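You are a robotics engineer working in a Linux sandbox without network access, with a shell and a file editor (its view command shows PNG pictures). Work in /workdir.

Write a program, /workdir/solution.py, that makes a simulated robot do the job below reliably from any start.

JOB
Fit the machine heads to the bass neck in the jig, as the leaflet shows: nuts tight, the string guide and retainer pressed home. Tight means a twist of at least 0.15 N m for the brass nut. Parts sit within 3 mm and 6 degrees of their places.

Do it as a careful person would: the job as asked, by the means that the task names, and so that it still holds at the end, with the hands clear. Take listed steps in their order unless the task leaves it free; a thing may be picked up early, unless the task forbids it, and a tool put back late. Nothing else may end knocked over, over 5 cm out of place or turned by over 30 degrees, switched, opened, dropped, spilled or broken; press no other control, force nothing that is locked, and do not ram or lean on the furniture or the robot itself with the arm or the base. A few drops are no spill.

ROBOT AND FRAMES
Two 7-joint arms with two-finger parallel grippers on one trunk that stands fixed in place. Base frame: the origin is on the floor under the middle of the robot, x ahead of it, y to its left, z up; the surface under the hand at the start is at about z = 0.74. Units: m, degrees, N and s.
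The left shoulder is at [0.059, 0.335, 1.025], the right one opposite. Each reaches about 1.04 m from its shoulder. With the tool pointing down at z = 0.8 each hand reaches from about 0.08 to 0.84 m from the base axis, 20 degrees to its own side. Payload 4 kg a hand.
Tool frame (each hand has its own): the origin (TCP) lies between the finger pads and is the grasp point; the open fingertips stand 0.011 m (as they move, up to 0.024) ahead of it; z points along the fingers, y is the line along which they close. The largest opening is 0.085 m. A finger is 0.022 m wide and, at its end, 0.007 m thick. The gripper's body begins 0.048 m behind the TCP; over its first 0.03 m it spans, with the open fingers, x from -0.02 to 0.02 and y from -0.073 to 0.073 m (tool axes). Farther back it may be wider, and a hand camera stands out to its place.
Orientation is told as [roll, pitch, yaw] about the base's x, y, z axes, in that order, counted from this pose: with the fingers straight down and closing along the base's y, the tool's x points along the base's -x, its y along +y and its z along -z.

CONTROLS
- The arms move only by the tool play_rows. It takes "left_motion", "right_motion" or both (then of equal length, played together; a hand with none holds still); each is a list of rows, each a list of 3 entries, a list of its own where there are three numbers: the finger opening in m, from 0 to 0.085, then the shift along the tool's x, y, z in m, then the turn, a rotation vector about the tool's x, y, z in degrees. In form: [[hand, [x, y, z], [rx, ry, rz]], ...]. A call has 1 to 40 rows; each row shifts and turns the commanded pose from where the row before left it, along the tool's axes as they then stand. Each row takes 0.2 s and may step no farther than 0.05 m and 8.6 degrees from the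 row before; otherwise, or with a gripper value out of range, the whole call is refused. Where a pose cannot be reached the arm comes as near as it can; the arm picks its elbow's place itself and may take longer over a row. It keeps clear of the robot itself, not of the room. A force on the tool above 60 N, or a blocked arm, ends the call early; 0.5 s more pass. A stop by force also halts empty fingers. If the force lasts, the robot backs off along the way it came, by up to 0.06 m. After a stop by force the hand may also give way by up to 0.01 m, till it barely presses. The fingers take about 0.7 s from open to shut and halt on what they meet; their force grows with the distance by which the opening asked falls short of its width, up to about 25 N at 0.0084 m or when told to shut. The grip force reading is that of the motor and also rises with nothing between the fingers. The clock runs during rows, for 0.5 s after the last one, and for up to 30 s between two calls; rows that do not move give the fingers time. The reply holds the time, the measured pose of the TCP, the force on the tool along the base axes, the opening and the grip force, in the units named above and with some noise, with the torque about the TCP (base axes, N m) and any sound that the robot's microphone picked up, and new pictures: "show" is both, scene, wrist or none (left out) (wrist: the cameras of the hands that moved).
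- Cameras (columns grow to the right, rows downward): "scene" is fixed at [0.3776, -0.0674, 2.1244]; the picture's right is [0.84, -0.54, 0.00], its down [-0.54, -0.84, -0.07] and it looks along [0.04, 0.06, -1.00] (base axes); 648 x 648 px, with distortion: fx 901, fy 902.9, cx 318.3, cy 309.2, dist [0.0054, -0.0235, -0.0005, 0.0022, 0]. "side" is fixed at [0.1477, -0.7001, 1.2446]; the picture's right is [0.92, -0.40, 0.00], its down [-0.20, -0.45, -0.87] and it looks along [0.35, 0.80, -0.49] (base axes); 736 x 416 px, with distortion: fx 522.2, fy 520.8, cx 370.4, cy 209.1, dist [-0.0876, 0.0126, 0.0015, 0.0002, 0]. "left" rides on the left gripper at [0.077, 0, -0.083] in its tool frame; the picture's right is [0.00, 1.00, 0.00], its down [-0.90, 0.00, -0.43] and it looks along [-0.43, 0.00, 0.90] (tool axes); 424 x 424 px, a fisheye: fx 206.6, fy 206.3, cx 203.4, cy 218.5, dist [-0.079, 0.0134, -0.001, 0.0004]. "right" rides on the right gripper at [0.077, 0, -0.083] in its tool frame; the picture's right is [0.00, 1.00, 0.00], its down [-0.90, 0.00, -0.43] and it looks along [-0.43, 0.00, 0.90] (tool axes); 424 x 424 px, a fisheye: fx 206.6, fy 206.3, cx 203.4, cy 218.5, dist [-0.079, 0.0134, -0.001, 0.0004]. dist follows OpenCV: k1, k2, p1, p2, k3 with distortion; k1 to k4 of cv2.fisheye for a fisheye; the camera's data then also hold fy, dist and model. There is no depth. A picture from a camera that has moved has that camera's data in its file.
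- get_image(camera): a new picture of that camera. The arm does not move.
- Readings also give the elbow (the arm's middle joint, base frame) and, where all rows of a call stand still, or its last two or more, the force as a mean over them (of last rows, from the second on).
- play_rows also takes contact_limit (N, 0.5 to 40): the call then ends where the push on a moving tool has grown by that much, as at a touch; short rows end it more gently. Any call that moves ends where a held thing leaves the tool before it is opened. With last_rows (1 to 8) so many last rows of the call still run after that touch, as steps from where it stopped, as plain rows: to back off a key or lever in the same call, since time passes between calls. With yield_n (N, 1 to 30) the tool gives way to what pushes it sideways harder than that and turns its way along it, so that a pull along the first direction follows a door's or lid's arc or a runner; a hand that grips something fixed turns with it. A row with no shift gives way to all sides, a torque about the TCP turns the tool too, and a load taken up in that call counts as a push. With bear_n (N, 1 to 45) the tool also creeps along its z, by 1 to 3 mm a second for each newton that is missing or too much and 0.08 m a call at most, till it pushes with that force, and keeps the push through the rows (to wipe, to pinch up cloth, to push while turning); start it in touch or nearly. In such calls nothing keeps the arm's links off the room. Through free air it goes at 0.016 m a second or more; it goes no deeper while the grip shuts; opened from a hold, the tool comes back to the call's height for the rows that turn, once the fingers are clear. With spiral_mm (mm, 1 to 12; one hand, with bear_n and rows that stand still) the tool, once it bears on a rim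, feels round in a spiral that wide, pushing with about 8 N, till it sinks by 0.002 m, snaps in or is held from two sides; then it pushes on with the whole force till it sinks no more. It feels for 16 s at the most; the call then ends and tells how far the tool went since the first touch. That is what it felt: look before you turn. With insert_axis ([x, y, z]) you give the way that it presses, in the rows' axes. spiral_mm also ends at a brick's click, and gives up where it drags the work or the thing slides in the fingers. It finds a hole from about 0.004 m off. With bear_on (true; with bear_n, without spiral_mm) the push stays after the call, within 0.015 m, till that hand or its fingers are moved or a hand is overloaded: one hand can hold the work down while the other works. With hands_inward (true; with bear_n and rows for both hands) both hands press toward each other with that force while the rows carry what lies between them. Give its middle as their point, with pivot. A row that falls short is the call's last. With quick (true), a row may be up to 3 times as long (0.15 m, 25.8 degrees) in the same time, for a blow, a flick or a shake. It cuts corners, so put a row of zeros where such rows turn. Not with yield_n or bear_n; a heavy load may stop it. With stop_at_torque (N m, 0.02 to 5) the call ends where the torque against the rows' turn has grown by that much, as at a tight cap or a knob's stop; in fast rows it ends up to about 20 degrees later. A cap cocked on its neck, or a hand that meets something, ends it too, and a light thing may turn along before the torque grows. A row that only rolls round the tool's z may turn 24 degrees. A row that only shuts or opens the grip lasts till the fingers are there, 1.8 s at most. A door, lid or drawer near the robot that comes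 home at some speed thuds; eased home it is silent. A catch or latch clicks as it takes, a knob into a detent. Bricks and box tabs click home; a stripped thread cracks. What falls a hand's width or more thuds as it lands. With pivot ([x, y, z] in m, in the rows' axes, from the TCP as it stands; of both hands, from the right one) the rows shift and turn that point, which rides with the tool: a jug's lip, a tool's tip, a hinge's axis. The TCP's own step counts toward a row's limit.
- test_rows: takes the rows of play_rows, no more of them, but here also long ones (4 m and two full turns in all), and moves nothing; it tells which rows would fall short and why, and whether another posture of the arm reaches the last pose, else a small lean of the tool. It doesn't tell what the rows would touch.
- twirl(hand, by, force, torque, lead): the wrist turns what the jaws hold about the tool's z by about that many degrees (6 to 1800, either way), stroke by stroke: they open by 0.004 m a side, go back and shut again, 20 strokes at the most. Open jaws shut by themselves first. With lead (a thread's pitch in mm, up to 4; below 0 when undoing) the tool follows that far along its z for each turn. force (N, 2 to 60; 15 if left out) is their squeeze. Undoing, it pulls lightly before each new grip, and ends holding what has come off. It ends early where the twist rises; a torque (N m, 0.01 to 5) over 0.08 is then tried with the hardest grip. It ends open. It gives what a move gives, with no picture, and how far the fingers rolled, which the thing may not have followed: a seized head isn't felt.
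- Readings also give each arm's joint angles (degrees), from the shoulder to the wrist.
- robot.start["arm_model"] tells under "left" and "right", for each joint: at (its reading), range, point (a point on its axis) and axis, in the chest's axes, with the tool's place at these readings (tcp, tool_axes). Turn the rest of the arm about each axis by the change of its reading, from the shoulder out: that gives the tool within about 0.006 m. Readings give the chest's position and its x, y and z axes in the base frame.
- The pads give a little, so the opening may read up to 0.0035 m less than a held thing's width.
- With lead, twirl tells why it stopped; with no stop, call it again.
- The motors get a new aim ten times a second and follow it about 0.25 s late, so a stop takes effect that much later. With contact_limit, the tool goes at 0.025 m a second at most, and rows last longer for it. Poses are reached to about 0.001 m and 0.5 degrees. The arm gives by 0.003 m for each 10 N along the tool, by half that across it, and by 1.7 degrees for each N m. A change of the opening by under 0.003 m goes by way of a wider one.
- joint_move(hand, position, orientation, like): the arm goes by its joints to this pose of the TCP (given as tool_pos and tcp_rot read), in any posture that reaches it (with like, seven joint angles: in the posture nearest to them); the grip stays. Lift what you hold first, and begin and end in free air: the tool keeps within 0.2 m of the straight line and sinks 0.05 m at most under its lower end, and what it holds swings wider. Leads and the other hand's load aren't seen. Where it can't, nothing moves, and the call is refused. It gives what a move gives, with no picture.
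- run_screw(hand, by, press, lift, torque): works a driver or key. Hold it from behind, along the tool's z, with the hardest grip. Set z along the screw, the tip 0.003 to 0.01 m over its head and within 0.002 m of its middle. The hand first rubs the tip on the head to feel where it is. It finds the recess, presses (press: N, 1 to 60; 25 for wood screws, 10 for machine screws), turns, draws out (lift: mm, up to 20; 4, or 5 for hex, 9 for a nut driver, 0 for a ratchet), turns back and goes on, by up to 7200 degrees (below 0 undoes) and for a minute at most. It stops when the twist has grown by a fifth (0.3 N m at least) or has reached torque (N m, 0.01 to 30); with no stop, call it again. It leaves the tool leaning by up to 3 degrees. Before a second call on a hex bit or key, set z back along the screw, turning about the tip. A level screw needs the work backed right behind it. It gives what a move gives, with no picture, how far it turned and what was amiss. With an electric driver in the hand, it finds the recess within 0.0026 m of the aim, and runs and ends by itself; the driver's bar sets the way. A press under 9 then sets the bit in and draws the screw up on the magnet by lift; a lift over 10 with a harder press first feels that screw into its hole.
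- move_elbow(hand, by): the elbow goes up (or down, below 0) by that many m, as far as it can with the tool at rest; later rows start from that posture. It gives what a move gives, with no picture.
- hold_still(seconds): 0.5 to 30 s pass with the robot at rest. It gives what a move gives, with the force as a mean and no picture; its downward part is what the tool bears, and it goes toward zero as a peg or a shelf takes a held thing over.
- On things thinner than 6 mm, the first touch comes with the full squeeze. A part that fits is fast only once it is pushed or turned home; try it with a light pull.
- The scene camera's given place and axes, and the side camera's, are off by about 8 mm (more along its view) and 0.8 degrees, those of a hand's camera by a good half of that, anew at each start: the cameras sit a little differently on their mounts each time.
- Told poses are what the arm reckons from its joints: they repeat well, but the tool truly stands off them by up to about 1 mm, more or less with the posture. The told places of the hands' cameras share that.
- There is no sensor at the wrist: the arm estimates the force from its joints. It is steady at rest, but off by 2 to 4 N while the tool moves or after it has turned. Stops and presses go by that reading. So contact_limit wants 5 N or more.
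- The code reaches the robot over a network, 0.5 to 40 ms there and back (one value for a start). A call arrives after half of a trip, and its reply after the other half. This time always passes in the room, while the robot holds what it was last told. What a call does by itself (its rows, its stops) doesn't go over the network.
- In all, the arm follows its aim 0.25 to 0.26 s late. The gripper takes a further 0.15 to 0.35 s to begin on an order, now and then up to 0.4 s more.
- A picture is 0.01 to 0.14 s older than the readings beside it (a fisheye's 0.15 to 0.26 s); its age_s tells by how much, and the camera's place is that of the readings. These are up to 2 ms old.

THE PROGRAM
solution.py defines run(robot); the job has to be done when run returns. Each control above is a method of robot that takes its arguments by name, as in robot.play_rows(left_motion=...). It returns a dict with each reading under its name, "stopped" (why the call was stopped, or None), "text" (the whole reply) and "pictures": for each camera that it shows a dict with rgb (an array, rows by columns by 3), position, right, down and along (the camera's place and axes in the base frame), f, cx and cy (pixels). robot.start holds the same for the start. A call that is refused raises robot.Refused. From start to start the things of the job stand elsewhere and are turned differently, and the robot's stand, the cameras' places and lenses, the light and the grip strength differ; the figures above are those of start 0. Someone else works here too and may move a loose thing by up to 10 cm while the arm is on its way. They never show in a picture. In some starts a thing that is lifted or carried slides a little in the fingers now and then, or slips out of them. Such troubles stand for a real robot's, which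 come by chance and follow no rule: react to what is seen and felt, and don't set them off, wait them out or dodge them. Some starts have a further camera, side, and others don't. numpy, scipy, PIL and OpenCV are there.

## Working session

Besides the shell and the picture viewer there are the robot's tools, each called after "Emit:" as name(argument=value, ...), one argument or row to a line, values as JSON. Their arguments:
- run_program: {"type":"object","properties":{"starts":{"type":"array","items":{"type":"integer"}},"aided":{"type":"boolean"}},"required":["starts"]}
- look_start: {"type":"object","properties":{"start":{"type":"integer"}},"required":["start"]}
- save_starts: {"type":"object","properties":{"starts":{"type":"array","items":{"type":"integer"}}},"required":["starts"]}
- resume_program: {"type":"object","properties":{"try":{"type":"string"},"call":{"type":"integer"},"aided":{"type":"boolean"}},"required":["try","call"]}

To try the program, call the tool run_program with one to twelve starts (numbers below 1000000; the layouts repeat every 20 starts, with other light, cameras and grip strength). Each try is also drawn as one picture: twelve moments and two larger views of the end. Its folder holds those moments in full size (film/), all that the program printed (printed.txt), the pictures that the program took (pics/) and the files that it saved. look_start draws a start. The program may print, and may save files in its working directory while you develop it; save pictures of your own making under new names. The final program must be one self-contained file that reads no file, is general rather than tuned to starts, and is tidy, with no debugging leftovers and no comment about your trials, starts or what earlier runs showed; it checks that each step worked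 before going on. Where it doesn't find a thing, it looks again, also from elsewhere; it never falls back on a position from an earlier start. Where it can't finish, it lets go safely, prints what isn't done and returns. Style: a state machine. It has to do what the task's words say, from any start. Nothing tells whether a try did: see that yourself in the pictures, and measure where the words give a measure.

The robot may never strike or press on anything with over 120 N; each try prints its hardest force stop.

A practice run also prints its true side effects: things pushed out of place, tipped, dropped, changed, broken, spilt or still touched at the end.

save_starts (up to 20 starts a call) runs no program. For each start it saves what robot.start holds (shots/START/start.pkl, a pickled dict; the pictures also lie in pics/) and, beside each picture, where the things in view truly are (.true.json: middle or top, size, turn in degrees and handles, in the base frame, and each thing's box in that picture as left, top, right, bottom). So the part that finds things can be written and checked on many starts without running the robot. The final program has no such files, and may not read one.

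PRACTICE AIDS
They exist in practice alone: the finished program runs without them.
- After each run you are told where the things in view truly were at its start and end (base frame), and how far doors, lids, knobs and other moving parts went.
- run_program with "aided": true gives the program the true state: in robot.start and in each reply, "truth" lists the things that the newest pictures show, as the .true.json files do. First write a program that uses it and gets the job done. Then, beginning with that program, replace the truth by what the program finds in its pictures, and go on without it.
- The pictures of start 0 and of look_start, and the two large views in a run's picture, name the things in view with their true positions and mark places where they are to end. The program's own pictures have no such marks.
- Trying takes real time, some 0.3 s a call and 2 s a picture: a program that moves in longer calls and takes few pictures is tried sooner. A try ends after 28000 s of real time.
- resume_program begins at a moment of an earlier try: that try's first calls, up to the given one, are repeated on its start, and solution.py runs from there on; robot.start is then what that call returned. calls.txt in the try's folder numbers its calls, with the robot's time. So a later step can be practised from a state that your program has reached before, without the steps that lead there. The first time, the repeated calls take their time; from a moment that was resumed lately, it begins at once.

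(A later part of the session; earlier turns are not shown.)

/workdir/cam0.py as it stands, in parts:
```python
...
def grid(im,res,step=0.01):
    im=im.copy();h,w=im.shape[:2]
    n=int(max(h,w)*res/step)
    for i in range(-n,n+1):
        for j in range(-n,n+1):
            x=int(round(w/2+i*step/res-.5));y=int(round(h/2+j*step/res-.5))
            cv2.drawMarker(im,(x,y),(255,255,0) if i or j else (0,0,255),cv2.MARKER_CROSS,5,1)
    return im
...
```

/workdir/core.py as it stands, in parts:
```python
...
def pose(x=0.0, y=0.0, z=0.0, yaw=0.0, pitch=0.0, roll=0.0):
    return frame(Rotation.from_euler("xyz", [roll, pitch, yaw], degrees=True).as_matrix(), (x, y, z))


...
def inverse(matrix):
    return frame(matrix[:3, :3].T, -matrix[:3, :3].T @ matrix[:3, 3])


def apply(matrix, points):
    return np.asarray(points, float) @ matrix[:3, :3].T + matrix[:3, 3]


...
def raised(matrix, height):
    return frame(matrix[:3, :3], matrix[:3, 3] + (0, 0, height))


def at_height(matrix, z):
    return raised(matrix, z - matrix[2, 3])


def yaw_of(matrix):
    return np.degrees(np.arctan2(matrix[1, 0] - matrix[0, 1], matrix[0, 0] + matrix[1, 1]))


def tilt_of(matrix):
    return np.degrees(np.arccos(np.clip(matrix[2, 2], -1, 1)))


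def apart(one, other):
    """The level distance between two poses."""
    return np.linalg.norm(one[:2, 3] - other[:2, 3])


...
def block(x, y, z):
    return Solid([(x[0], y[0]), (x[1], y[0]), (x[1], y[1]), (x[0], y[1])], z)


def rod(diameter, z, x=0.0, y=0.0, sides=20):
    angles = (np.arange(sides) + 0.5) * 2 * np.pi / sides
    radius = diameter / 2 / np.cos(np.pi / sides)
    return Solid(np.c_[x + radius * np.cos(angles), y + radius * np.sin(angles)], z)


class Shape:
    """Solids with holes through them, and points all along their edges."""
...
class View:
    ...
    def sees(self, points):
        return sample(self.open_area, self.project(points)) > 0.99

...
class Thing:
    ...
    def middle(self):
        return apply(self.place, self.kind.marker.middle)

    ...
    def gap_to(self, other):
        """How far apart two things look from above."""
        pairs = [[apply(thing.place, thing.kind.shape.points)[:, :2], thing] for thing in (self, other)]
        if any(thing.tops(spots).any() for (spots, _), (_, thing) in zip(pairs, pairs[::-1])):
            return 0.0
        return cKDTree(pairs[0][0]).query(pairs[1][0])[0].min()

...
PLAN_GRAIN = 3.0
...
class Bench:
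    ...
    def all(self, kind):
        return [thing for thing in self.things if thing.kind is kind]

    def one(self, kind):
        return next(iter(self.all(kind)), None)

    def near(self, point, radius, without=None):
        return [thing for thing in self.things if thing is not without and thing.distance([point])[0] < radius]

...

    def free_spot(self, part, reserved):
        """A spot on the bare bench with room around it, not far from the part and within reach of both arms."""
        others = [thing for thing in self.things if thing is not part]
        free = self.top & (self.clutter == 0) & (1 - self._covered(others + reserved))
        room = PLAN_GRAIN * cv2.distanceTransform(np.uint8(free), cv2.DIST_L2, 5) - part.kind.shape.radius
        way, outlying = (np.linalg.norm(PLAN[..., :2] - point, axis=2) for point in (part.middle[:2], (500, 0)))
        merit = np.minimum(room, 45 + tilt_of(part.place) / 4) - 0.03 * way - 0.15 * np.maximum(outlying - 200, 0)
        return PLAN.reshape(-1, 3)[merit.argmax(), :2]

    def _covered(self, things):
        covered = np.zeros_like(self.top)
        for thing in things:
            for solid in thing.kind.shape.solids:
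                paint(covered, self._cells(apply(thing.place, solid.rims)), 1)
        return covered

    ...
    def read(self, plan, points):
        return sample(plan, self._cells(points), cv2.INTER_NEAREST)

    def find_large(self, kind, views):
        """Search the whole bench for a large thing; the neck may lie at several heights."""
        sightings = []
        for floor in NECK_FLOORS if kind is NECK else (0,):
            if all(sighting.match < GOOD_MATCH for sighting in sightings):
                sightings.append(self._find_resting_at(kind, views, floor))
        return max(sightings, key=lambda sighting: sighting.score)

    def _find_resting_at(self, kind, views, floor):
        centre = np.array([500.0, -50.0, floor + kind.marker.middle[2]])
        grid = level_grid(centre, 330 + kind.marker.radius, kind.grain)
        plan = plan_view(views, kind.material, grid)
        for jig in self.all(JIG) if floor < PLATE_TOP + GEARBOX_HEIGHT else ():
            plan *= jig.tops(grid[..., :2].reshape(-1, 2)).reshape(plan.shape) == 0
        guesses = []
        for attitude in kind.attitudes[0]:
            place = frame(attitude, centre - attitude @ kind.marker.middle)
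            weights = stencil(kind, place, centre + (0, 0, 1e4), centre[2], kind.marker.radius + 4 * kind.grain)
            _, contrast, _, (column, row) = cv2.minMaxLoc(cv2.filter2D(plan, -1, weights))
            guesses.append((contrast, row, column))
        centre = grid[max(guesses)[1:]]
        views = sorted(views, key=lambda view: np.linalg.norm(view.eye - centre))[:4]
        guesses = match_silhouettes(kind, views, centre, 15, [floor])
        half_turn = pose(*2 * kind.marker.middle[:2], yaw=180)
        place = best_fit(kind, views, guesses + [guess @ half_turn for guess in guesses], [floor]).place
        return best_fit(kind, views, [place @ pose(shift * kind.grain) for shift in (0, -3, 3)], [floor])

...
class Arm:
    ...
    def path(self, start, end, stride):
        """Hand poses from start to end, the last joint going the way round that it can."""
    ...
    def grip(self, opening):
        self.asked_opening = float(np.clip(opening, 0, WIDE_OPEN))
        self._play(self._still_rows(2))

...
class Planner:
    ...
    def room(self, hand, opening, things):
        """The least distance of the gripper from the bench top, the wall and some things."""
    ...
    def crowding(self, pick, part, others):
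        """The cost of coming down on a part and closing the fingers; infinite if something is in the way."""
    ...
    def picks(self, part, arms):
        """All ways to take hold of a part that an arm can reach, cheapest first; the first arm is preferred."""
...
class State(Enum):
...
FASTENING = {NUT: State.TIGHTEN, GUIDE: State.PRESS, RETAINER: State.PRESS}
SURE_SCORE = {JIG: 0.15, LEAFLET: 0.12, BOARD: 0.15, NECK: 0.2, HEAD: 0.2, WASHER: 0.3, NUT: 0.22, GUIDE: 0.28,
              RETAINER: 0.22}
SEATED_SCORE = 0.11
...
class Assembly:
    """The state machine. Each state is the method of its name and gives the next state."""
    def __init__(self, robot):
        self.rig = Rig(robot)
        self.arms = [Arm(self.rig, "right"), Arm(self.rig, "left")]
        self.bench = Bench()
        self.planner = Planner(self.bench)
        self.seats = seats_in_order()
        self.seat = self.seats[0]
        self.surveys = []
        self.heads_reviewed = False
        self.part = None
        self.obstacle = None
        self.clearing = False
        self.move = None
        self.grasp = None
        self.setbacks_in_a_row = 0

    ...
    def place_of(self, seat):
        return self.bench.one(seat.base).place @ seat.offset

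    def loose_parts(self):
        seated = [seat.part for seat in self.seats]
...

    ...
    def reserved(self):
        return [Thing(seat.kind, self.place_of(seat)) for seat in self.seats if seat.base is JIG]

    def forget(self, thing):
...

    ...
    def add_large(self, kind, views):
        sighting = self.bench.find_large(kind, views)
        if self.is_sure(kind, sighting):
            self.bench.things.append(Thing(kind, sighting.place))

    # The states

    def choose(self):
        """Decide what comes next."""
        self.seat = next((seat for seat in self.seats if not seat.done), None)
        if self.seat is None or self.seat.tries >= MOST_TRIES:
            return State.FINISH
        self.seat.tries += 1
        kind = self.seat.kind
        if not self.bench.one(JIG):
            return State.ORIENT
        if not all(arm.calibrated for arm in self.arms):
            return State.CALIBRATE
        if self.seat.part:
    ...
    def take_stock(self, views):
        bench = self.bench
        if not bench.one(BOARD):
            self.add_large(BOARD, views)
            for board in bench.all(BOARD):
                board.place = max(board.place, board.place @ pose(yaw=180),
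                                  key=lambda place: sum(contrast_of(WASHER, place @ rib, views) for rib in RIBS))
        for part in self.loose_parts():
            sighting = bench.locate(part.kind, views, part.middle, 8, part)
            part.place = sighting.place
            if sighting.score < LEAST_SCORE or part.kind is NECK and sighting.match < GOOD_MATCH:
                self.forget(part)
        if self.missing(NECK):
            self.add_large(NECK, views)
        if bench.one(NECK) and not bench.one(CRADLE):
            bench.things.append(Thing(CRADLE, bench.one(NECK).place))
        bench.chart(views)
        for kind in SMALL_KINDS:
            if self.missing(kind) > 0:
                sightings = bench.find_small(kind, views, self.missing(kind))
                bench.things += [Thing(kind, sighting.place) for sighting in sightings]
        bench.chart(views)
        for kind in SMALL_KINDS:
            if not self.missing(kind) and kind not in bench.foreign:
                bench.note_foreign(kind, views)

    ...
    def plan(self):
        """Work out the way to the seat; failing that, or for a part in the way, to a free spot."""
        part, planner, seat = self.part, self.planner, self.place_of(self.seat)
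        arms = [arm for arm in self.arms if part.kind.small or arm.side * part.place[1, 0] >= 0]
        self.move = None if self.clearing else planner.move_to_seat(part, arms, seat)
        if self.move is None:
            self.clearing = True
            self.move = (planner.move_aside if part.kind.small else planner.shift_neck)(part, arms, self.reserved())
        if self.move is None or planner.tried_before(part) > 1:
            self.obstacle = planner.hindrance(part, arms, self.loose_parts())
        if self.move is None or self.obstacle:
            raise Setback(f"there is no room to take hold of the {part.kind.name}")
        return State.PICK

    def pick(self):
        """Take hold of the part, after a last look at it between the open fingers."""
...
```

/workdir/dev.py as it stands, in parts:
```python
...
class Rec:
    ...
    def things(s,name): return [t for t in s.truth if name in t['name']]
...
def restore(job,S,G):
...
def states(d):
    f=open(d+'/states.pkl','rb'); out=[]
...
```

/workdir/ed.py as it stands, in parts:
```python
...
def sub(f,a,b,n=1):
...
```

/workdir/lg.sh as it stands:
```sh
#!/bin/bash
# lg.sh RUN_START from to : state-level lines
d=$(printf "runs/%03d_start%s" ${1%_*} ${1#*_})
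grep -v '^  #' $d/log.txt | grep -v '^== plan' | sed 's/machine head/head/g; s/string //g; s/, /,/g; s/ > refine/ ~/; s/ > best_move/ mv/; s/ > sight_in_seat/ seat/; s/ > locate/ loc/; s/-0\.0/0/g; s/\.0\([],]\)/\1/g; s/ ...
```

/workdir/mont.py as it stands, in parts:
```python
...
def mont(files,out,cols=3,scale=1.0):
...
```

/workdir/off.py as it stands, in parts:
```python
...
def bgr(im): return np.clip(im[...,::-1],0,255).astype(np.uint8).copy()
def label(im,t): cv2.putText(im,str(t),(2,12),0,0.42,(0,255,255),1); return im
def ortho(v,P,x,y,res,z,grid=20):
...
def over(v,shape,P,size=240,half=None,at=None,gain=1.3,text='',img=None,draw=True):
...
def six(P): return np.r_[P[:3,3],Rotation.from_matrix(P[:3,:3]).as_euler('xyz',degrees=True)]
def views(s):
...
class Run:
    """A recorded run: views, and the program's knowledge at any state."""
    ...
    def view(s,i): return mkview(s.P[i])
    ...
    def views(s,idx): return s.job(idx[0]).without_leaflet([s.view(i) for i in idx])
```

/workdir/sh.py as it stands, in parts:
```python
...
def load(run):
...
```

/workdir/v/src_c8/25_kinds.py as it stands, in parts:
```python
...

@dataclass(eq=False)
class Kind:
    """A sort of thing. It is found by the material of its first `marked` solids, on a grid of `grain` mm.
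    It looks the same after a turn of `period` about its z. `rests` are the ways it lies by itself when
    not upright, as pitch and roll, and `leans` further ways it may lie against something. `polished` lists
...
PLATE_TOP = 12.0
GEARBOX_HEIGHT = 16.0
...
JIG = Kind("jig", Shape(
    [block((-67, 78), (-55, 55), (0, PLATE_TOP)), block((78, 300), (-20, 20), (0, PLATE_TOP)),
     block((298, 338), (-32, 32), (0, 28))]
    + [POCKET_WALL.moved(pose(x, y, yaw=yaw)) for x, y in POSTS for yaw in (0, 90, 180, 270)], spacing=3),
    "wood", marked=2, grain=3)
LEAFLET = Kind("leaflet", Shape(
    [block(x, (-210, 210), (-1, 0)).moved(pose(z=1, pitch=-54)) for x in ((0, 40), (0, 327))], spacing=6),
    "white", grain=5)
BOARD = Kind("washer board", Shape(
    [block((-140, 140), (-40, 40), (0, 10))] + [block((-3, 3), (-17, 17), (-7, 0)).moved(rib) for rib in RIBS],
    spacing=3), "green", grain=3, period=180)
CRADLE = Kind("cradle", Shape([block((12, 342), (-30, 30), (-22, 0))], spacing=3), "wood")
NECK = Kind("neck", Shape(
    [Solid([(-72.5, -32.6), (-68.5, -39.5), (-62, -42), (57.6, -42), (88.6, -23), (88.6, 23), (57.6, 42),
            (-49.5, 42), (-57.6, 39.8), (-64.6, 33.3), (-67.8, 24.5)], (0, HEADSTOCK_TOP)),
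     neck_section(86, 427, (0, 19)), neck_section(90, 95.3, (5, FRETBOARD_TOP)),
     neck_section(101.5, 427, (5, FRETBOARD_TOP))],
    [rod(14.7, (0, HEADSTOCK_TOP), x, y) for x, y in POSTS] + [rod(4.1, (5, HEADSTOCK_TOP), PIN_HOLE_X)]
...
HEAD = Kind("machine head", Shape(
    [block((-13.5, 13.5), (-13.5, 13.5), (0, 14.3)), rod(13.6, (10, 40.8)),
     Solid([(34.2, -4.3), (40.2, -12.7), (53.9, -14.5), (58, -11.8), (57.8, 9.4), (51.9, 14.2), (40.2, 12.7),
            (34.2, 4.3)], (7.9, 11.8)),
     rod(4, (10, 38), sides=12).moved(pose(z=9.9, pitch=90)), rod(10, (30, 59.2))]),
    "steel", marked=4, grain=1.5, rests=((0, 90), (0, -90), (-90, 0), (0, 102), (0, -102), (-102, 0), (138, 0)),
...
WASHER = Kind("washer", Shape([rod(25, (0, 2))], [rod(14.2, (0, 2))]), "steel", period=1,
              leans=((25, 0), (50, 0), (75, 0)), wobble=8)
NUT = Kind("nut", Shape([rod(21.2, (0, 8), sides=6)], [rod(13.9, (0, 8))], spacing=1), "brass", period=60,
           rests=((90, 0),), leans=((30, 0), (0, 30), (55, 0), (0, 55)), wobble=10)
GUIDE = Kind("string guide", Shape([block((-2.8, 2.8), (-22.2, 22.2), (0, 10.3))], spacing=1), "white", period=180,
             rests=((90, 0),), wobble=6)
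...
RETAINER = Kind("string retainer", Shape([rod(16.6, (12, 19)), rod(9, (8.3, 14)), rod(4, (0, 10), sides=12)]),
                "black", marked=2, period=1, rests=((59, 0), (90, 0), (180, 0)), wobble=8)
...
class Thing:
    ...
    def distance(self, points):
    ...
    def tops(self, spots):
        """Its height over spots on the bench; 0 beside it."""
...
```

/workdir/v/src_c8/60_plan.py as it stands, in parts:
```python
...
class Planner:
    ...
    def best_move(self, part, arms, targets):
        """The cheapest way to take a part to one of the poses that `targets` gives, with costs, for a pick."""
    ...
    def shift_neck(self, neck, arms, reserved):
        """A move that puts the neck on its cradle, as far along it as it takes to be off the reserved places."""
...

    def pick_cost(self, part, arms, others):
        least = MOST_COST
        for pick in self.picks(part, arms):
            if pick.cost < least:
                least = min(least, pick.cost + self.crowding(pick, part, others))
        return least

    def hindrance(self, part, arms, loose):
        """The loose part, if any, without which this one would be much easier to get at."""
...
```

```bash
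cd /workdir && cat off.py | head -50; cat > /tmp/a.py <<'E'
import sys; sys.path.insert(0,'/workdir')
import core as C, dev, pickle, numpy as np
from core import *
d='runs/044_start103'
S=[S for S in dev.states(d) if S['state']=='plan'][-1]
class Rb: start=pickle.load(open(d+'/start.pkl','rb')); Refused=Exception
job=Assembly(Rb); dev.restore(job,S,vars(C))
part=job.part; pl=job.planner; arms=[a for a in job.arms if a.name=='right']
around=job.bench.near(part.middle,400,part)
for p in pl.picks(part,arms)[:12]:
    h=part.place@p.grasp
    print(round(p.cost,1),p.grip.point,p.opening,pl.crowding(p,part,around),[(t.kind.name,round(pl.room(raised(h,2),p.opening,[t]),1)) for t in around if pl.room(raised(h,2),p.opening,[t])<5])
print([ (t.kind.name,t.middle.round(),t.gap_to(part)) for t in around])
E
python3 /tmp/a.py; cp runs/044_start103/film/* /tmp/ 2>/dev/null; ls runs/044_start103/film
```

```text
import os; os.environ['OPENBLAS_NUM_THREADS']='1'
from core import *
import pickle,time
from sh import load, rundir
from mont import mont
np.set_printoptions(precision=2,suppress=True,linewidth=220)
RUNS=[104,105,107,110,111,113,115,117,118,119]
def mkview(p,mount=None,offset=None):
    c=p['cam']
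    r=p['read']; ro,pi,ya=r[c+'_tcp_rot']; H=pose(*(np.array(r[c+'_tool_pos'])*1000-BENCH_ORIGIN),ya,pi,ro); w=r[c+'_grip_width']*1000
    if mount is None: mount=p.get('mount',inverse(H)@told_camera_pose(p))
    H[:3,3]+=p.get('offset',0) if offset is None else offset
    v=View(p,H,mount,w)
    v.p=p; v.tag=p['tag']; v.cam=c; v.mount=mount; return v
def bgr(im): return np.clip(im[...,::-1],0,255).astype(np.uint8).copy()
def label(im,t): cv2.putText(im,str(t),(2,12),0,0.42,(0,255,255),1); return im
def ortho(v,P,x,y,res,z,grid=20):
    X,Y=np.meshgrid(np.arange(x[0],x[1],res),np.arange(y[1],y[0],-res))
    im=bgr(sample(v.rgb,v.project(apply(P,np.stack([X,Y,0*X+z],-1))),cv2.INTER_CUBIC))
    for a in range(int(np.ceil(x[0]/grid))*grid,int(x[1]),grid):
        c=int((a-x[0])/res); cv2.putText(im,str(a),(c-8,10),0,0.3,(255,255,0))
        for b in range(int(np.ceil(y[0]/grid))*grid,int(y[1]),grid): cv2.circle(im,(c,int((y[1]-b)/res)),1,(255,255,0),-1)
    return im
def over(v,shape,P,size=240,half=None,at=None,gain=1.3,text='',img=None,draw=True):
    idx,ol,_=shape.edges_seen_from(apply(inverse(P),v.eye)); u=v.project(apply(P,shape.points[idx]))
    c=(u.min(0)+u.max(0))/2 if at is None else v.project(apply(P,at))
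    h=half or (u.max(0)-u.min(0)).max()/2*1.25+6; k=size/(2*h)
    M=np.array([[-k,0,size/2+k*c[0]],[0,-k,size/2+k*c[1]]])
    im=bgr(cv2.warpAffine((v.rgb if img is None else img).astype(np.float32),M,(size,size),flags=cv2.INTER_CUBIC)*gain)
    if draw:
        for q,o in zip(u@M[:,:2].T+M[:,2],ol): cv2.circle(im,tuple(np.round(q).astype(int)),1 if k>7 else 0,(0,255,0) if o else (255,255,0),-1)
    return label(im,text)
def tpose(t): return pose(*(np.array(t['centre'])*1000-BENCH_ORIGIN),t.get('yaw',0))
def six(P): return np.r_[P[:3,3],Rotation.from_matrix(P[:3,:3]).as_euler('xyz',degrees=True)]
def views(s):
    C=pickle.load(open('/workdir/v/cal.pkl','rb'))[s]
    return [mkview(p,C[p['cam']][1]) for p in load('14_%d'%s)],C['left'][0]
def truth_of(v,name): return [t for t in v.p['truth'] if name in t['name']]
class Run:
    """A recorded run: views, and the program's knowledge at any state."""
    def __init__(s,run):
        import dev
        s.d=rundir(run); s.P=load(run); s.S=dev.states(s.d)
    def view(s,i): return mkview(s.P[i])
    def job(s,pic):
        import dev,core
        j=Assembly(dev.Replay(s.d)); dev.restore(j,[S for S in s.S if S['pic']<=pic][-1],vars(core)); return j
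    def views(s,idx): return s.job(idx[0]).without_leaflet([s.view(i) for i in idx])
0.9 (188, 0, 15) 71.5 inf [('cradle', np.float64(-7.6))]
1.7 (188, 0, 15) 59.5 inf [('cradle', np.float64(-2.2))]
2.1 (188, 0, 15) 71.5 inf [('cradle', np.float64(-6.7))]
2.2 (188, 0, 15) 71.5 inf [('cradle', np.float64(-7.9))]
2.2 (188, 0, 15) 71.5 inf [('cradle', np.float64(-7.3))]
2.7 (170, 0, 15) 71.5 inf [('cradle', np.float64(-8.5))]
2.7 (206, 0, 15) 71.5 inf [('cradle', np.float64(-6.3))]
2.9 (188, 0, 15) 59.5 inf [('cradle', np.float64(-2.2))]
3.0 (188, 0, 15) 59.5 inf [('cradle', np.float64(-2.5))]
3.0 (188, 0, 15) 59.5 inf [('cradle', np.float64(-1.9))]
3.4 (188, 0, 15) 71.5 inf [('cradle', np.float64(-6.7))]
3.4 (188, 0, 15) 71.5 inf [('cradle', np.float64(-6.7))]
[('jig', array([485., -33.,   6.]), np.float64(5.27018964432755)), ('leaflet', array([657., -24.,  16.]), np.float64(201.70920579916782)), ('washer board', array([ 585., -190.,    5.]), np.float64(91.40485206188055)), ('cradle', array([331., -77.,  11.]), 0.0), ('machine head', array([531.,  51.,  32.]), np.float64(70.07251802473533)), ('machine head', array([438., 115.,  32.]), 0.0), ('machine head', array([531., 114.,  32.]), np.float64(75.83949900823326)), ('machine head', array([438.,  51.,  32.]), 0.0), ('string guide', array([669., 317.,   5.]), np.float64(287.86261558426867)), ('washer', array([ 606., -232.,   18.]), np.float64(150.22900493966284)), ('washer', array([ 606., -124.,   18.]), np.float64(164.4210523907485)), ('washer', array([ 606., -178.,   18.]), np.float64(157.29640938446704)), ('washer', array([606., -70.,  18.]), np.float64(171.5814783605276)), ('nut', array([ 402., -149.,    4.]), 0.0), ('nut', array([586., 195.,   4.]), np.float64(166.47460661955733)), ('string retainer', array([412., -83.,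  14.]), 0.0)]
00_0s.png
01_27s.png
02_51s.png
03_77s.png
04_134s.png
05_175s.png
06_224s.png
07_285s.png
08_355s.png
09_455s.png
10_564s.png
11_693s.png
```

```bash
cd /workdir && cat > /tmp/a.py <<'E'
import sys; sys.path.insert(0,'/workdir')
from off import *
R=Run('44_103')
ims=[label(bgr(R.view(i).rgb),i) for i in (94,95,96,97)]
mont(ims,'v/m.png',2,1.4)
E
python3 /tmp/a.py
```

```text
(no output)
```

View /workdir/v/m.png

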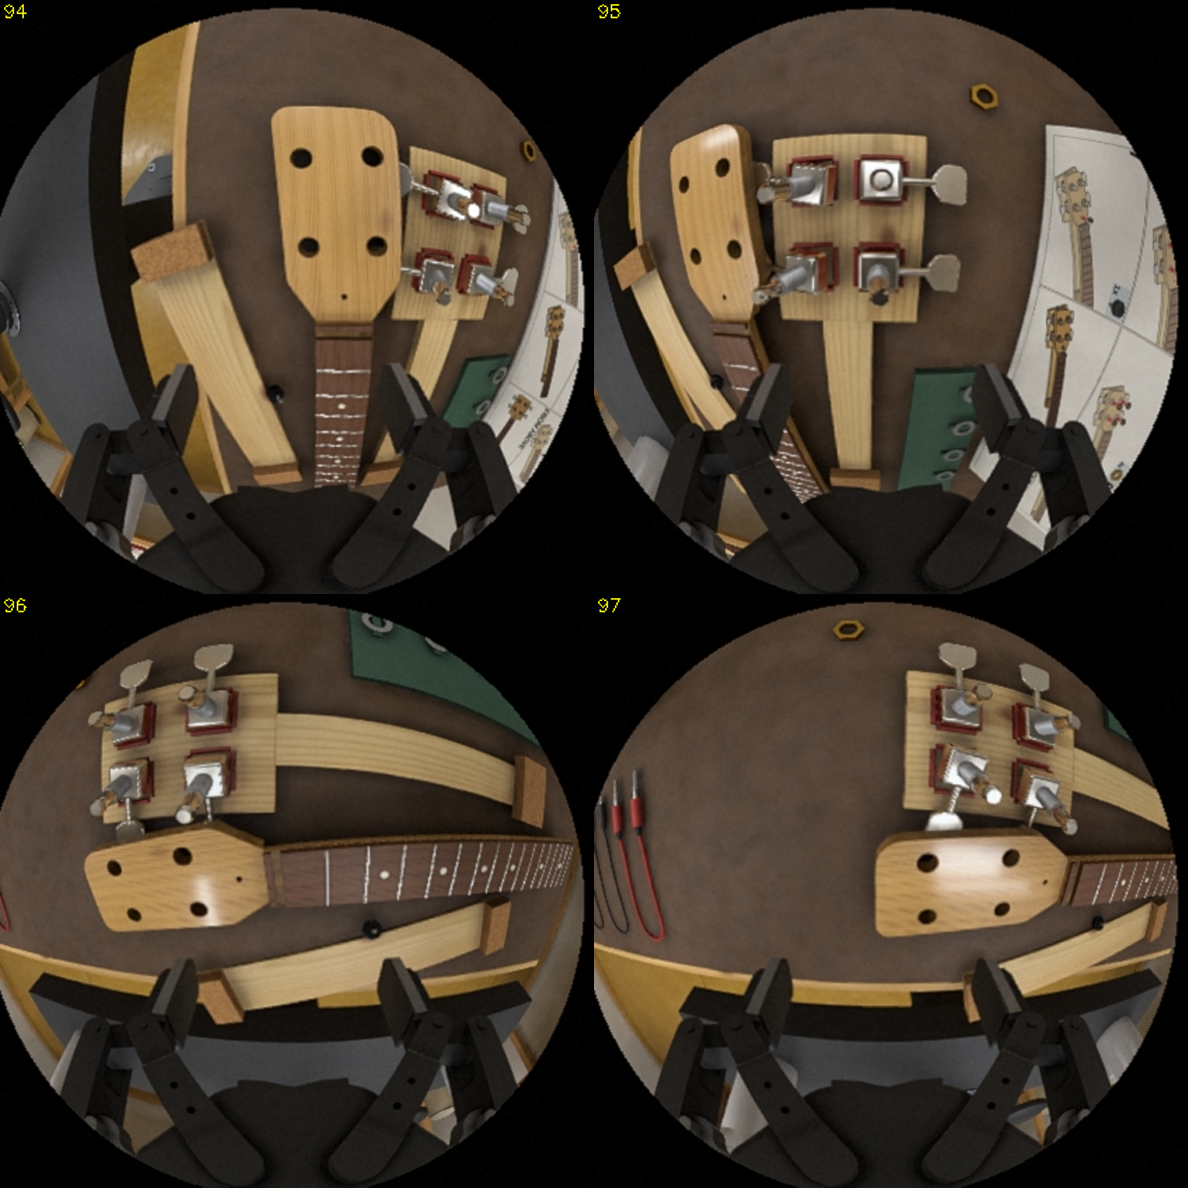

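```bash
cd /workdir && ls runs | tr '\n' ' ' | tail -c 900; grep -n "shift_neck\|CRADLE" src/*.py; grep -l "^== set_aside [a-z]*[0-9]* neck" runs/*/log.txt; cat > /tmp/a.py <<'E'
import sys; sys.path.insert(0,'/workdir')
from off import *
import glob
d=sorted(glob.glob('runs/03[0-5]_start2*/states.pkl'))
for x in d:
    run=x.split('/')[1].replace('_start','_').lstrip('0')
    R=Run(run); 
    idx=[i for i,p in enumerate(R.P) if 'survey' in p['tag']]
    S=[s for s in R.S if s['state']=='survey' and s['seat']>4]
    print(run,len(R.P),[(s['pic']) for s in S])
E
python3 /tmp/a.py
```

```text
05 014_start107 014_start110 014_start111 014_start113 014_start115 014_start117 014_start118 014_start119 015_start100 015_start101 016_start101 017_start101 018_start101 019_start102 019_start103 019_start108 019_start109 020_start116 020_start124 020_start127 020_start139 021_start124 022_start124 023_start124 024_start124 025_start124 026_start124 027_start124 028_start124 029_start124 030_start124 031_start124 032_start205 032_start206 032_start210 032_start211 032_start212 032_start213 033_start211 034_start200 034_start201 034_start203 034_start208 034_start209 034_start214 034_start215 034_start217 034_start218 034_start219 035_start218 036_start300 036_start301 036_start302 036_start303 036_start304 036_start305 036_start307 036_start311 036_start316 036_start318 038_start300 039_start300 040_start300 041_start300 041_start303 041_start318 042_start303 043_start303 044_start103 src/25_kinds.py:72:CRADLE = Kind("cradle", Shape([block((12, 342), (-30, 30), (-22, 0))], spacing=3), "wood")
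src/60_plan.py:218:    def shift_neck(self, neck, arms, reserved):
src/60_plan.py:220:        cradled = Thing(NECK, self.bench.one(CRADLE).place)
src/70_job.py:289:        if bench.one(NECK) and not bench.one(CRADLE):
src/70_job.py:290:            bench.things.append(Thing(CRADLE, bench.one(NECK).place))
src/70_job.py:350:            self.move = (planner.move_aside if part.kind.small else planner.shift_neck)(part, arms, self.reserved())
runs/019_start108/log.txt
runs/020_start139/log.txt
runs/034_start219/log.txt
32_205 180 []
32_206 191 []
32_210 186 []
32_211 242 []
32_212 201 []
32_213 159 []
33_211 36 []
34_200 166 []
34_201 161 []
34_203 166 []
34_208 182 []
34_209 175 []
34_214 159 []
34_215 168 []
34_217 180 []
34_218 203 [128, 143, 158, 173, 188]
34_219 189 []
35_218 8 []
```

```bash
cd /workdir && cat src/20_view.py | sed -n 1,143p
```

```text
# ---------------------------------------------------------------- the gripper's shape

WIDE_OPEN = 85.0
CAMERA_IN_HAND = np.array([-77.0, 0.0, 83.0])


def tip_depth(opening):
    """How far the fingertips stand below the hand's origin; they swing on links of 57 mm."""
    return np.sqrt(57.15 ** 2 - (opening / 2 - 5.5) ** 2) - 32.95


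def finger_solids(opening):
    inner, tip = opening / 2, -tip_depth(opening)
    one = [block((-11, 11), (inner, inner + 7.5), (tip, tip + 18)),
           block((-11, 11), (inner, inner + 14), (tip + 18, tip + 38)),
           block((-19.5, 19.5), (inner + 1, inner + 14), (tip + 38, tip + 60)),
           block((-14, 14), (inner + 14, inner + 32), (tip + 43, 60))]
    return one + [solid.moved(pose(yaw=180)) for solid in one]


PALM = [block((-20, 20), (-66, 66), (48, 90)), block((-38, 38), (-42, 42), (62, 140))]
WRIST = [block((-102, -55), (-18, 18), (72, 125)), block((-100, 47), (-47, 47), (140, 230))]


@lru_cache(maxsize=None)
def gripper_shape(opening):
    return Shape(finger_solids(opening) + PALM + WRIST, spacing=3)


# ---------------------------------------------------------------- pictures

# Brightness, redness and yellowness: log ratios to the bench's own colour in the same picture.
MATERIALS = {
    "bench": ((-0.7, 0.35), (-0.08, 0.08), (-0.14, 0.14)),
    "wood": ((0.4, 9), (-0.22, 0.16), (0.14, 0.52)),
    "green": ((-0.6, 0.7), (-9, -0.38), (-0.2, 0.2)),
    "brass": ((-1.3, 9), (-0.28, 0.3), (0.52, 9)),
    "steel": ((-0.1, 9), (-0.32, -0.07), (-0.3, 0.21)),
    "mirror": ((-9, 9), (-0.36, 0.14), (-0.4, 0.42)),
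    "white": ((0.6, 9), (-0.32, -0.1), (-0.2, 0.2)),
    "black": ((-9, -1.2), (-0.4, 0.3), (-9, 0.2)),
    "gloss": ((-9, 0.35), (-0.38, -0.02), (-9, -0.19)),
}
COLOUR_BLUR = np.array([0.25, 0.07, 0.1], np.float32)
BENCH_COLOUR = ((3.6, 4.8), (0.12, 0.36), (0.9, 1.27))


def told_camera_pose(picture):
    u, _, vt = np.linalg.svd(np.stack([picture["right"], picture["down"], picture["along"]], 1))
    return frame(u @ vt, np.asarray(picture["position"]) * 1000 - BENCH_ORIGIN)


def sample(image, pixels, interpolation=cv2.INTER_LINEAR):
    pixels = np.asarray(pixels, np.float32)
    if not pixels.size:
        return np.zeros(pixels.shape[:-1] + image.shape[2:])
    grid = pixels.reshape(-1, *pixels.shape[-2:])
    values = cv2.remap(np.asarray(image, np.float32), grid, None, interpolation, borderMode=cv2.BORDER_CONSTANT)
    return values.reshape(pixels.shape[:-1] + image.shape[2:])


def paint(mask, pixels, value):
    """Fill the convex hull of some pixels."""
    corners = np.round(np.clip(pixels.reshape(-1, 2), -2000, 2000) * 16).astype(np.int32)
    return cv2.fillConvexPoly(mask, cv2.convexHull(corners), value, shift=4)


def tones_of(rgb):
    red, green, blue = np.moveaxis(np.log(cv2.GaussianBlur(rgb.astype(np.float32), (0, 0), 0.6) + 4), 2, 0)
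    return np.stack([green, red - green, 1.2 * green - blue], -1)


class View:
    """A picture from a hand's fisheye camera, with the hand's pose and opening."""

    def __init__(self, picture, hand, mount, opening):
        self.rgb = np.asarray(picture["rgb"], np.uint8)
        self.hand = hand
        self.camera = hand @ mount
        self.opening = opening
        self.focal = np.array([picture["f"], picture.get("fy", picture["f"])])
        self.centre = np.array([picture["cx"], picture["cy"]])
        self.lens = np.r_[1.0, picture.get("dist", ())][4::-1]
        self.likenesses = {}

    @property
    def eye(self):
        return self.camera[:3, 3]

    def project(self, points):
        local = (np.asarray(points, float) - self.eye) @ self.camera[:3, :3]
        radius = np.hypot(local[..., 0], local[..., 1]) + 1e-9
        angle = np.arctan2(radius, local[..., 2])
        scale = angle * np.polyval(self.lens, np.minimum(angle, 1.4) ** 2) / radius
        return local[..., :2] * scale[..., None] * self.focal + self.centre

    @cached_property
    def open_area(self):
        """1 where the picture shows the room, 0 on the lens's rim and the gripper."""
        rows, columns = np.indices(self.rgb.shape[:2])
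        mask = (np.hypot(columns - self.centre[0], rows - self.centre[1]) < 0.98 * self.focal[0]).astype(np.uint8)
        for solid in finger_solids(self.opening) + PALM:
            paint(mask, self.project(apply(self.hand, solid.rims)), 0)
        return cv2.erode(mask, np.ones((3, 3)))

    def leave_out(self, thing):
        """Take no more notice of the pixels that a thing covers."""
        points = apply(thing.place, thing.kind.shape.points)
        ahead = points[unit(points - self.eye) @ self.camera[:3, 2] > 0.3]
        if len(ahead):
            paint(self.open_area, self.project(ahead), 0)
            self.likenesses.clear()

    def sees(self, points):
        return sample(self.open_area, self.project(points)) > 0.99

    @cached_property
    def bench_tone(self):
        tones = tones_of(self.rgb)[self.open_area > 0][::7]
        low, high = np.transpose(BENCH_COLOUR)
        brown = tones[((tones > low) & (tones < high)).all(1)]
        return np.median(brown, 0) if len(brown) > 100 else (low + high) / 2

    def _within(self, tones, material):
        low, high = np.float32(np.transpose(MATERIALS[material]) + self.bench_tone)
        return np.clip(0.5 + np.minimum(tones - low, high - tones) / COLOUR_BLUR, 0, 1).prod(2)

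    def likeness(self, material):
        """For each pixel, from 0 to 1, how much it looks like the material. Steel mirrors the room,
        so whatever dull colour stands out from its surroundings may be steel too; black may shine grey."""
        if material not in self.likenesses:
            tones = tones_of(self.rgb)
            likeness = self._within(tones, material)
            if material == "steel":
                standing_out = np.linalg.norm((tones - tones_of(cv2.medianBlur(self.rgb, 55))) / COLOUR_BLUR, axis=2)
                dull = self._within(tones, "mirror") - self._within(tones, "bench") - self._within(tones, "wood") / 2
                likeness = np.maximum(likeness, np.clip(standing_out - 1.2, 0, 0.75) * dull)
            if material == "black":
                likeness = np.maximum(likeness, self._within(tones, "gloss"))
            self.likenesses[material] = np.uint8(255 * likeness * self.open_area)
        return self.likenesses[material] / np.float32(255)
```

```bash
cd /workdir && cat > /tmp/a.py <<'E'
import sys; sys.path.insert(0,'/workdir')
from off import *
R=Run('34_218'); j=R.job(128)
N=[p for n,p in R.S[12]['things'] if n=='neck'][0]; print(six(N)); P=at_height(N,0)
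c=apply(P,(180,0,0))
vs=sorted([R.view(i) for i in range(128,203)],key=lambda v:np.linalg.norm(v.eye-c))
vs=[v for v in vs if v.sees(apply(P,[(0,0,0),(340,0,0)])).all()][:2]
ims=[ortho(v,P,(-20,380),(-50,50),0.33,z) for v in vs for z in (22,6)]
cv2.imwrite('v/m.png',np.vstack(ims))
print([apply(inverse(P),v.eye) for v in vs])
E
python3 /tmp/a.py; for r in 19_108 20_139 34_219; do ./lg.sh $r 1 '$' 150 | grep -B4 -A3 "^== set_aside [a-z]*[0-9]* neck"; done
```

```text
[401.66 -83.09  21.99  -0.    -0.   -86.96]
[array([168.81,  51.67, 231.06]), array([138.12,  43.26, 229.75])]
 loc neck [322,76.3,22,-86.3,0] 0.51=0.73*0.70 err[0.3,0.4,0.5] t0
 mv right cost 0.3/1.3 w48/72 [334,-111.4,47.2,-86.3,0] -> [332.7,-91.4,47.2,-86.3,0]
== pick head3 neck #277 pic94 521s
 ~ neck [321.2,76,22,-86.4,0] 0.00=0.00*0.76 err[-0.8,0.1,0.5] t0 d[-0.8,-0.2,0,0,0,-0.1]
== set_aside head3 neck #285 pic95 541s
== search head3 neck #289 pic95 550s
 > find_large neck [319.2,96,22.1,-85.9,0] 0.48=0.73*0.66 err[-1,0.2,0.6] t0
== locate head3 head #297 pic99 561s
--
 loc neck [319.3,96,21.6,-85.9,0.5] 0.50=0.69*0.73 err[-0.9,0.3,0.7] t0
 mv right cost 0.3/1.3 w48/72 [332.9,-91.4,47.5,-85.9,0.5] -> [331.5,-71.5,47.4,-85.9,0.5]
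== pick head3 neck #307 pic103 606s
 ~ neck [319.5,95.9,21.6,-86,0.5] 0.00=0.00*0.73 err[-0.9,0.2,0.7] t0 d[0.2,-0.1,0,0,0,-0.1]
== set_aside head3 neck #315 pic104 621s
== search head3 neck #319 pic104 630s
 > find_large neck [317.8,116.2,22,-86,0] 0.50=0.73*0.68 err[-0.8,0.3,0.5] t0
== locate head3 head #327 pic108 641s
--
 loc neck [318.3,116.3,22,-86,0.3] 0.48=0.69*0.69 err[-0.3,0.5,0.9] t0
 mv right cost 0.3/1.3 w48/72 [331.5,-71.2,47.6,-86,0.3] -> [330.1,-51.3,47.5,-86,0.3]
== pick head3 neck #337 pic112 686s
 ~ neck [317.9,116.1,22,-86,0.3] 0.00=0.00*0.70 err[-0.7,0.3,0.9] t0 d[-0.4,-0.2,0,0,0,0]
== set_aside head3 neck #350 pic113 706s
== search head3 neck #354 pic113 715s
 > find_large neck [316.2,136.1,22,94,0] 0.24=0.53*0.45 err[-25.2,353.9,0.5] t0
== locate head3 head #362 pic117 726s
 loc neck [332.8,24.9,22,-103.1,0] 0.60=0.79*0.75 err[-0.3,2.2,0.5] t0
 mv right cost 0.4/1.4 w48/72 [290.2,-158.2,47.2,-103.1,0] -> [285.7,-177.7,47.2,-103.1,0]
== pick head2 neck #119 pic44 217s
 ~ neck [333.5,24.5,22,-103.1,0] 0.00=0.00*0.77 err[0.3,1.9,0.5] t0 d[0.7,-0.3,0,0,0,0]
== set_aside head2 neck #133 pic45 242s
== search head2 neck #137 pic45 251s
 > find_large neck [328.4,5.6,22.1,-103.1,0] 0.60=0.83*0.72 err[0.2,1,0.6] t0
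== locate head2 head #145 pic49 262s
 loc neck [333.3,24.6,22.1,-103.2,0] 0.63=0.83*0.76 err[-0.1,2,0.6] t0
 mv right cost 0.4/1.4 w48/72 [290.5,-158.4,47.3,-103.2,0] -> [285.9,-177.9,47.3,-103.2,0]
== pick head2 neck #122 pic44 228s
 ~ neck [333.1,24.9,22.1,-103.1,0] 0.00=0.00*0.70 err[-0.1,2.3,0.6] t0 d[-0.2,0.3,0,0,0,0]
== set_aside head2 neck #134 pic45 252s
== search head2 neck #138 pic45 260s
 > find_large neck [328.5,5.3,22,-102.9,0] 0.60=0.82*0.72 err[-0.1,2.5,0.5] t0
== locate head2 head #146 pic49 271s
```

View /workdir/v/m.png

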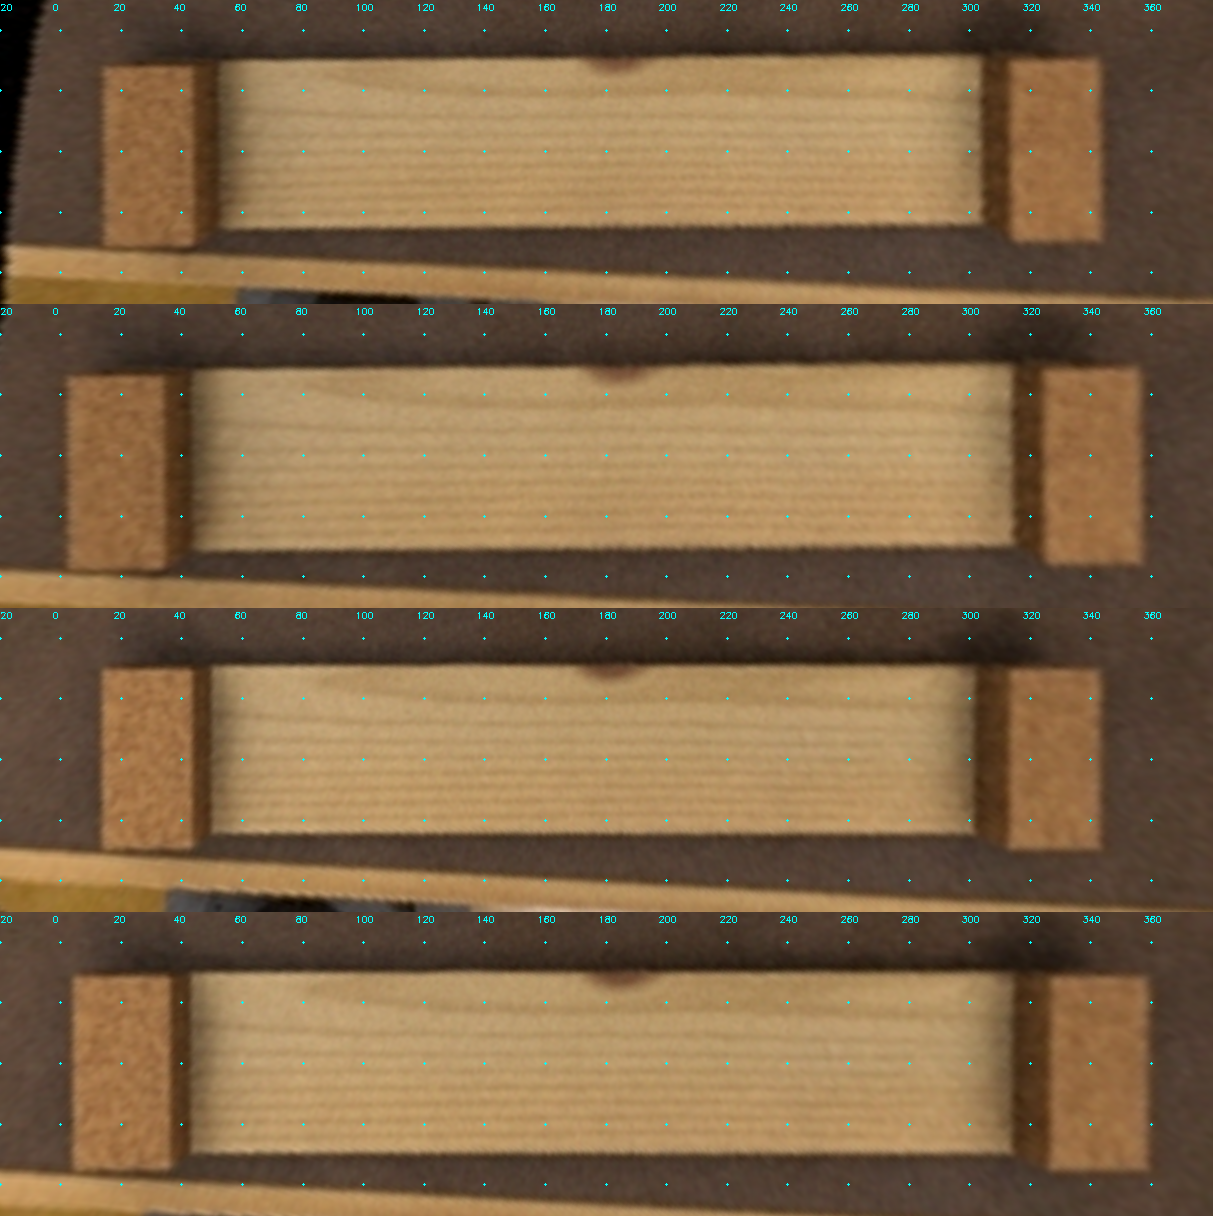

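```bash
cd /workdir && cat ed.py && cat > /tmp/e.py <<'E'
from ed import *
sub('25','''CRADLE = Kind("cradle", Shape([block((12, 342), (-30, 30), (-22, 0))], spacing=3), "wood")
''','''CRADLE = Kind("cradle", Shape(
    [block((-135, 135), (-30, 30), (0, 6))] + [block((x - 15, x + 15), (-30, 30), (0, 22)) for x in (-150, 150)],
    spacing=3), "wood", grain=3, period=180)
NECK_ON_CRADLE = pose(-178.5, 0, 22)
''')
sub('25','''

@dataclass(eq=False)
class Thing:''','''FINGER_ROOM = Kind("room for the fingers", Shape([rod(90, (0, 60))], spacing=5), "bench")


@dataclass(eq=False)
class Thing:''')
sub('40','''    def free_spot(self, part, reserved):
        """A spot on the bare bench with room around it, not far from the part and within reach of both arms."""
        others = [thing for thing in self.things if thing is not part]
        free = self.top & (self.clutter == 0) & (1 - self._covered(others + reserved))
        room = PLAN_GRAIN * cv2.distanceTransform(np.uint8(free), cv2.DIST_L2, 5) - part.kind.shape.radius
''','''    def free_room(self, part, reserved):
        """A plan of how far around each spot the bench is free for a part."""
        others = [thing for thing in self.things if thing is not part]
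        free = self.top & (self.clutter == 0) & (1 - self._covered(others + reserved))
        return PLAN_GRAIN * cv2.distanceTransform(np.uint8(free), cv2.DIST_L2, 5)

    def free_spot(self, part, reserved):
        """A spot on the bare bench with room around it, not far from the part and within reach of both arms."""
        room = self.free_room(part, reserved) - part.kind.shape.radius
''')
sub('40','''        for jig in self.all(JIG) if floor < PLATE_TOP + GEARBOX_HEIGHT else ():
            plan *= jig.tops(grid[..., :2].reshape(-1, 2)).reshape(plan.shape) == 0
''','''        for other in self.all(JIG) + self.all(NECK) if floor < PLATE_TOP + GEARBOX_HEIGHT else ():
            plan *= other.tops(grid[..., :2].reshape(-1, 2)).reshape(plan.shape) == 0
''')
s=open('src/60_plan.py').read()
a=s.index('    def shift_neck'); b=s.index('    def pick_cost')
s=s[:a]+'''    def shift_neck(self, neck, arms, reserved):
        """A move that takes the neck off the reserved places: to its cradle, as far along that as it takes,
        or else to the bare bench beside the jig."""
        bench, targets = self.bench, []
        others = [thing for thing in bench.things if thing.kind not in (NECK, CRADLE)]
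        for cradle, yaw, shift in product(bench.all(CRADLE), (0, 180), (0, 20, -20, 35, -35, 50, -50, 70, -70)):
            laid = Thing(NECK, cradle.place @ pose(yaw=yaw) @ NECK_ON_CRADLE @ pose(shift))
            if (bench.read(bench.top, apply(cradle.place, CRADLE.shape.points)).mean() > 0.7
                    and all(laid.gap_to(place) > 6 for place in reserved)
                    and all(laid.distance(apply(other.place, other.kind.shape.points)).min() > 4 for other in others)):
                targets.append((abs(shift) / 20, laid.place))
        room = bench.free_room(neck, reserved)
        for x, y, yaw in product(range(-280, 281, 40), range(-240, 241, 10), range(-20, 21, 5)):
            place = bench.one(JIG).place @ pose(x, y, 0, yaw)
            gap = bench.read(room, apply(place, NECK.shape.points[::4])).min()
            if gap > 8:
                targets.append((4 + 40 / gap + apart(place, neck.place) / 150, place))
        return self.best_move(neck, arms, lambda pick: sorted(targets, key=lambda target: target[0])[:40])

'''+s[b:]
open('src/60_plan.py','w').write(s)
sub('70','''SURE_SCORE = {JIG: 0.15, LEAFLET: 0.12, BOARD: 0.15, NECK: 0.2, HEAD: 0.2, WASHER: 0.3, NUT: 0.22, GUIDE: 0.28,
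              RETAINER: 0.22}''','''SURE_SCORE = {JIG: 0.15, LEAFLET: 0.12, BOARD: 0.15, CRADLE: 0.25, NECK: 0.2, HEAD: 0.2, WASHER: 0.3, NUT: 0.22,
              GUIDE: 0.28, RETAINER: 0.22}''')
sub('70','''        self.obstacle = None
        self.clearing = False
''','''        self.obstacle = None
        self.kept_clear = []
        self.clearing = False
''')
sub('70','''        return [Thing(seat.kind, self.place_of(seat)) for seat in self.seats if seat.base is JIG]''',
'''        return [Thing(seat.kind, self.place_of(seat)) for seat in self.seats if seat.base is JIG] + self.kept_clear''')
sub('70','''            self.bench.things.append(Thing(kind, sighting.place))

    # The states
''','''            self.bench.things.append(Thing(kind, sighting.place))

    def add_neck(self, views):
        """Find the neck and its cradle, which is under it, or else wherever a fall of the neck has pushed it."""
        self.add_large(NECK, views)
        for neck in self.bench.all(NECK):
            under = neck.place @ inverse(NECK_ON_CRADLE)
            if abs(under[2, 3]) > 4 or tilt_of(under) > 4:
                self.forget(self.bench.one(CRADLE))
                self.add_large(CRADLE, views)
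            elif not self.bench.one(CRADLE):
                self.bench.things.append(Thing(CRADLE, pose(*under[:2, 3], yaw=yaw_of(under))))

    # The states
''')
sub('70','''            self.add_large(NECK, views)
        if bench.one(NECK) and not bench.one(CRADLE):
            bench.things.append(Thing(CRADLE, bench.one(NECK).place))
''','''            self.add_neck(views)
''')
sub('70','''            self.add_large(NECK, views)
            return State.CHOOSE''','''            self.add_neck(views)
            return State.CHOOSE''')
sub('70','''            self.obstacle = planner.hindrance(part, arms, self.loose_parts())
''','''            self.obstacle = planner.hindrance(part, arms, self.loose_parts())
        self.kept_clear = [Thing(FINGER_ROOM, pose(*part.middle[:2]))] if self.obstacle else []
''')
E
python3 - < /tmp/e.py && ./build.sh && sed -n '/^RETAINER/,/^class Thing/p' src/25_kinds.py && cat > /tmp/a.py <<'E'
import sys; sys.path.insert(0,'/workdir')
from off import *
R=Run('44_103'); j=R.job(94); b=j.bench
c=b.one(CRADLE); c.place=c.place@inverse(NECK_ON_CRADLE)
j.forget(b.one(NECK)); vs=R.views([94,95,96,97])
t=time.time(); j.add_neck(vs); print(time.time()-t)
for k in (NECK,CRADLE): print(k.name,b.one(k) and six(b.one(k).place))
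s=b.find_large(CRADLE,vs); print(six(s.place),s.contrast,s.match)
mont([over(v,CRADLE.shape,s.place,500) for v in vs],'v/m.png',2,1)
t=time.time(); m=j.planner.shift_neck(b.one(NECK),[a for a in j.arms if a.name=='right'],j.reserved()); print(time.time()-t, m and (m.cost,six(m.target),m.pick.grip.point,m.pick.opening))
print(b.read(b.top, apply(s.place, CRADLE.shape.points)).mean())
E
python3 /tmp/a.py
```

```text
import glob
def sub(f,a,b,n=1):
    f=glob.glob('/workdir/src/%s*'%f)[0] if len(f)==2 else f
    s=open(f).read(); assert a in s,(f,a); assert n==0 or s.count(a)==n,(f,a,s.count(a)); open(f,'w').write(s.replace(a,b))
def between(f,a,b,new):
    f=glob.glob('/workdir/src/%s*'%f)[0] if len(f)==2 else f
    s=open(f).read(); i=s.index(a); j=s.index(b,i+1) if b else len(s); open(f,'w').write(s[:i]+new+s[j:])
RETAINER = Kind("string retainer", Shape([rod(16.6, (12, 19)), rod(9, (8.3, 14)), rod(4, (0, 10), sides=12)]),
                "black", marked=2, period=1, rests=((59, 0), (90, 0), (180, 0)), wobble=8)
FINGER_ROOM = Kind("room for the fingers", Shape([rod(90, (0, 60))], spacing=5), "bench")


@dataclass(eq=False)
class Thing:
13.887582063674927
neck [377.28  98.95   7.89  10.78  -0.39 -83.4 ]
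cradle [293.92 -84.5    0.01   0.     0.   106.51]
[293.92 -84.5    0.01   0.     0.   106.51] 0.5844768285751343 0.772341497943999
0.9039206504821777 (np.float64(2.4067252282385927), array([243.18,  86.64,  22.01,  -0.  ,  -0.  , -73.49]), (188, 0, 15), 71.5)
0.7177419
```

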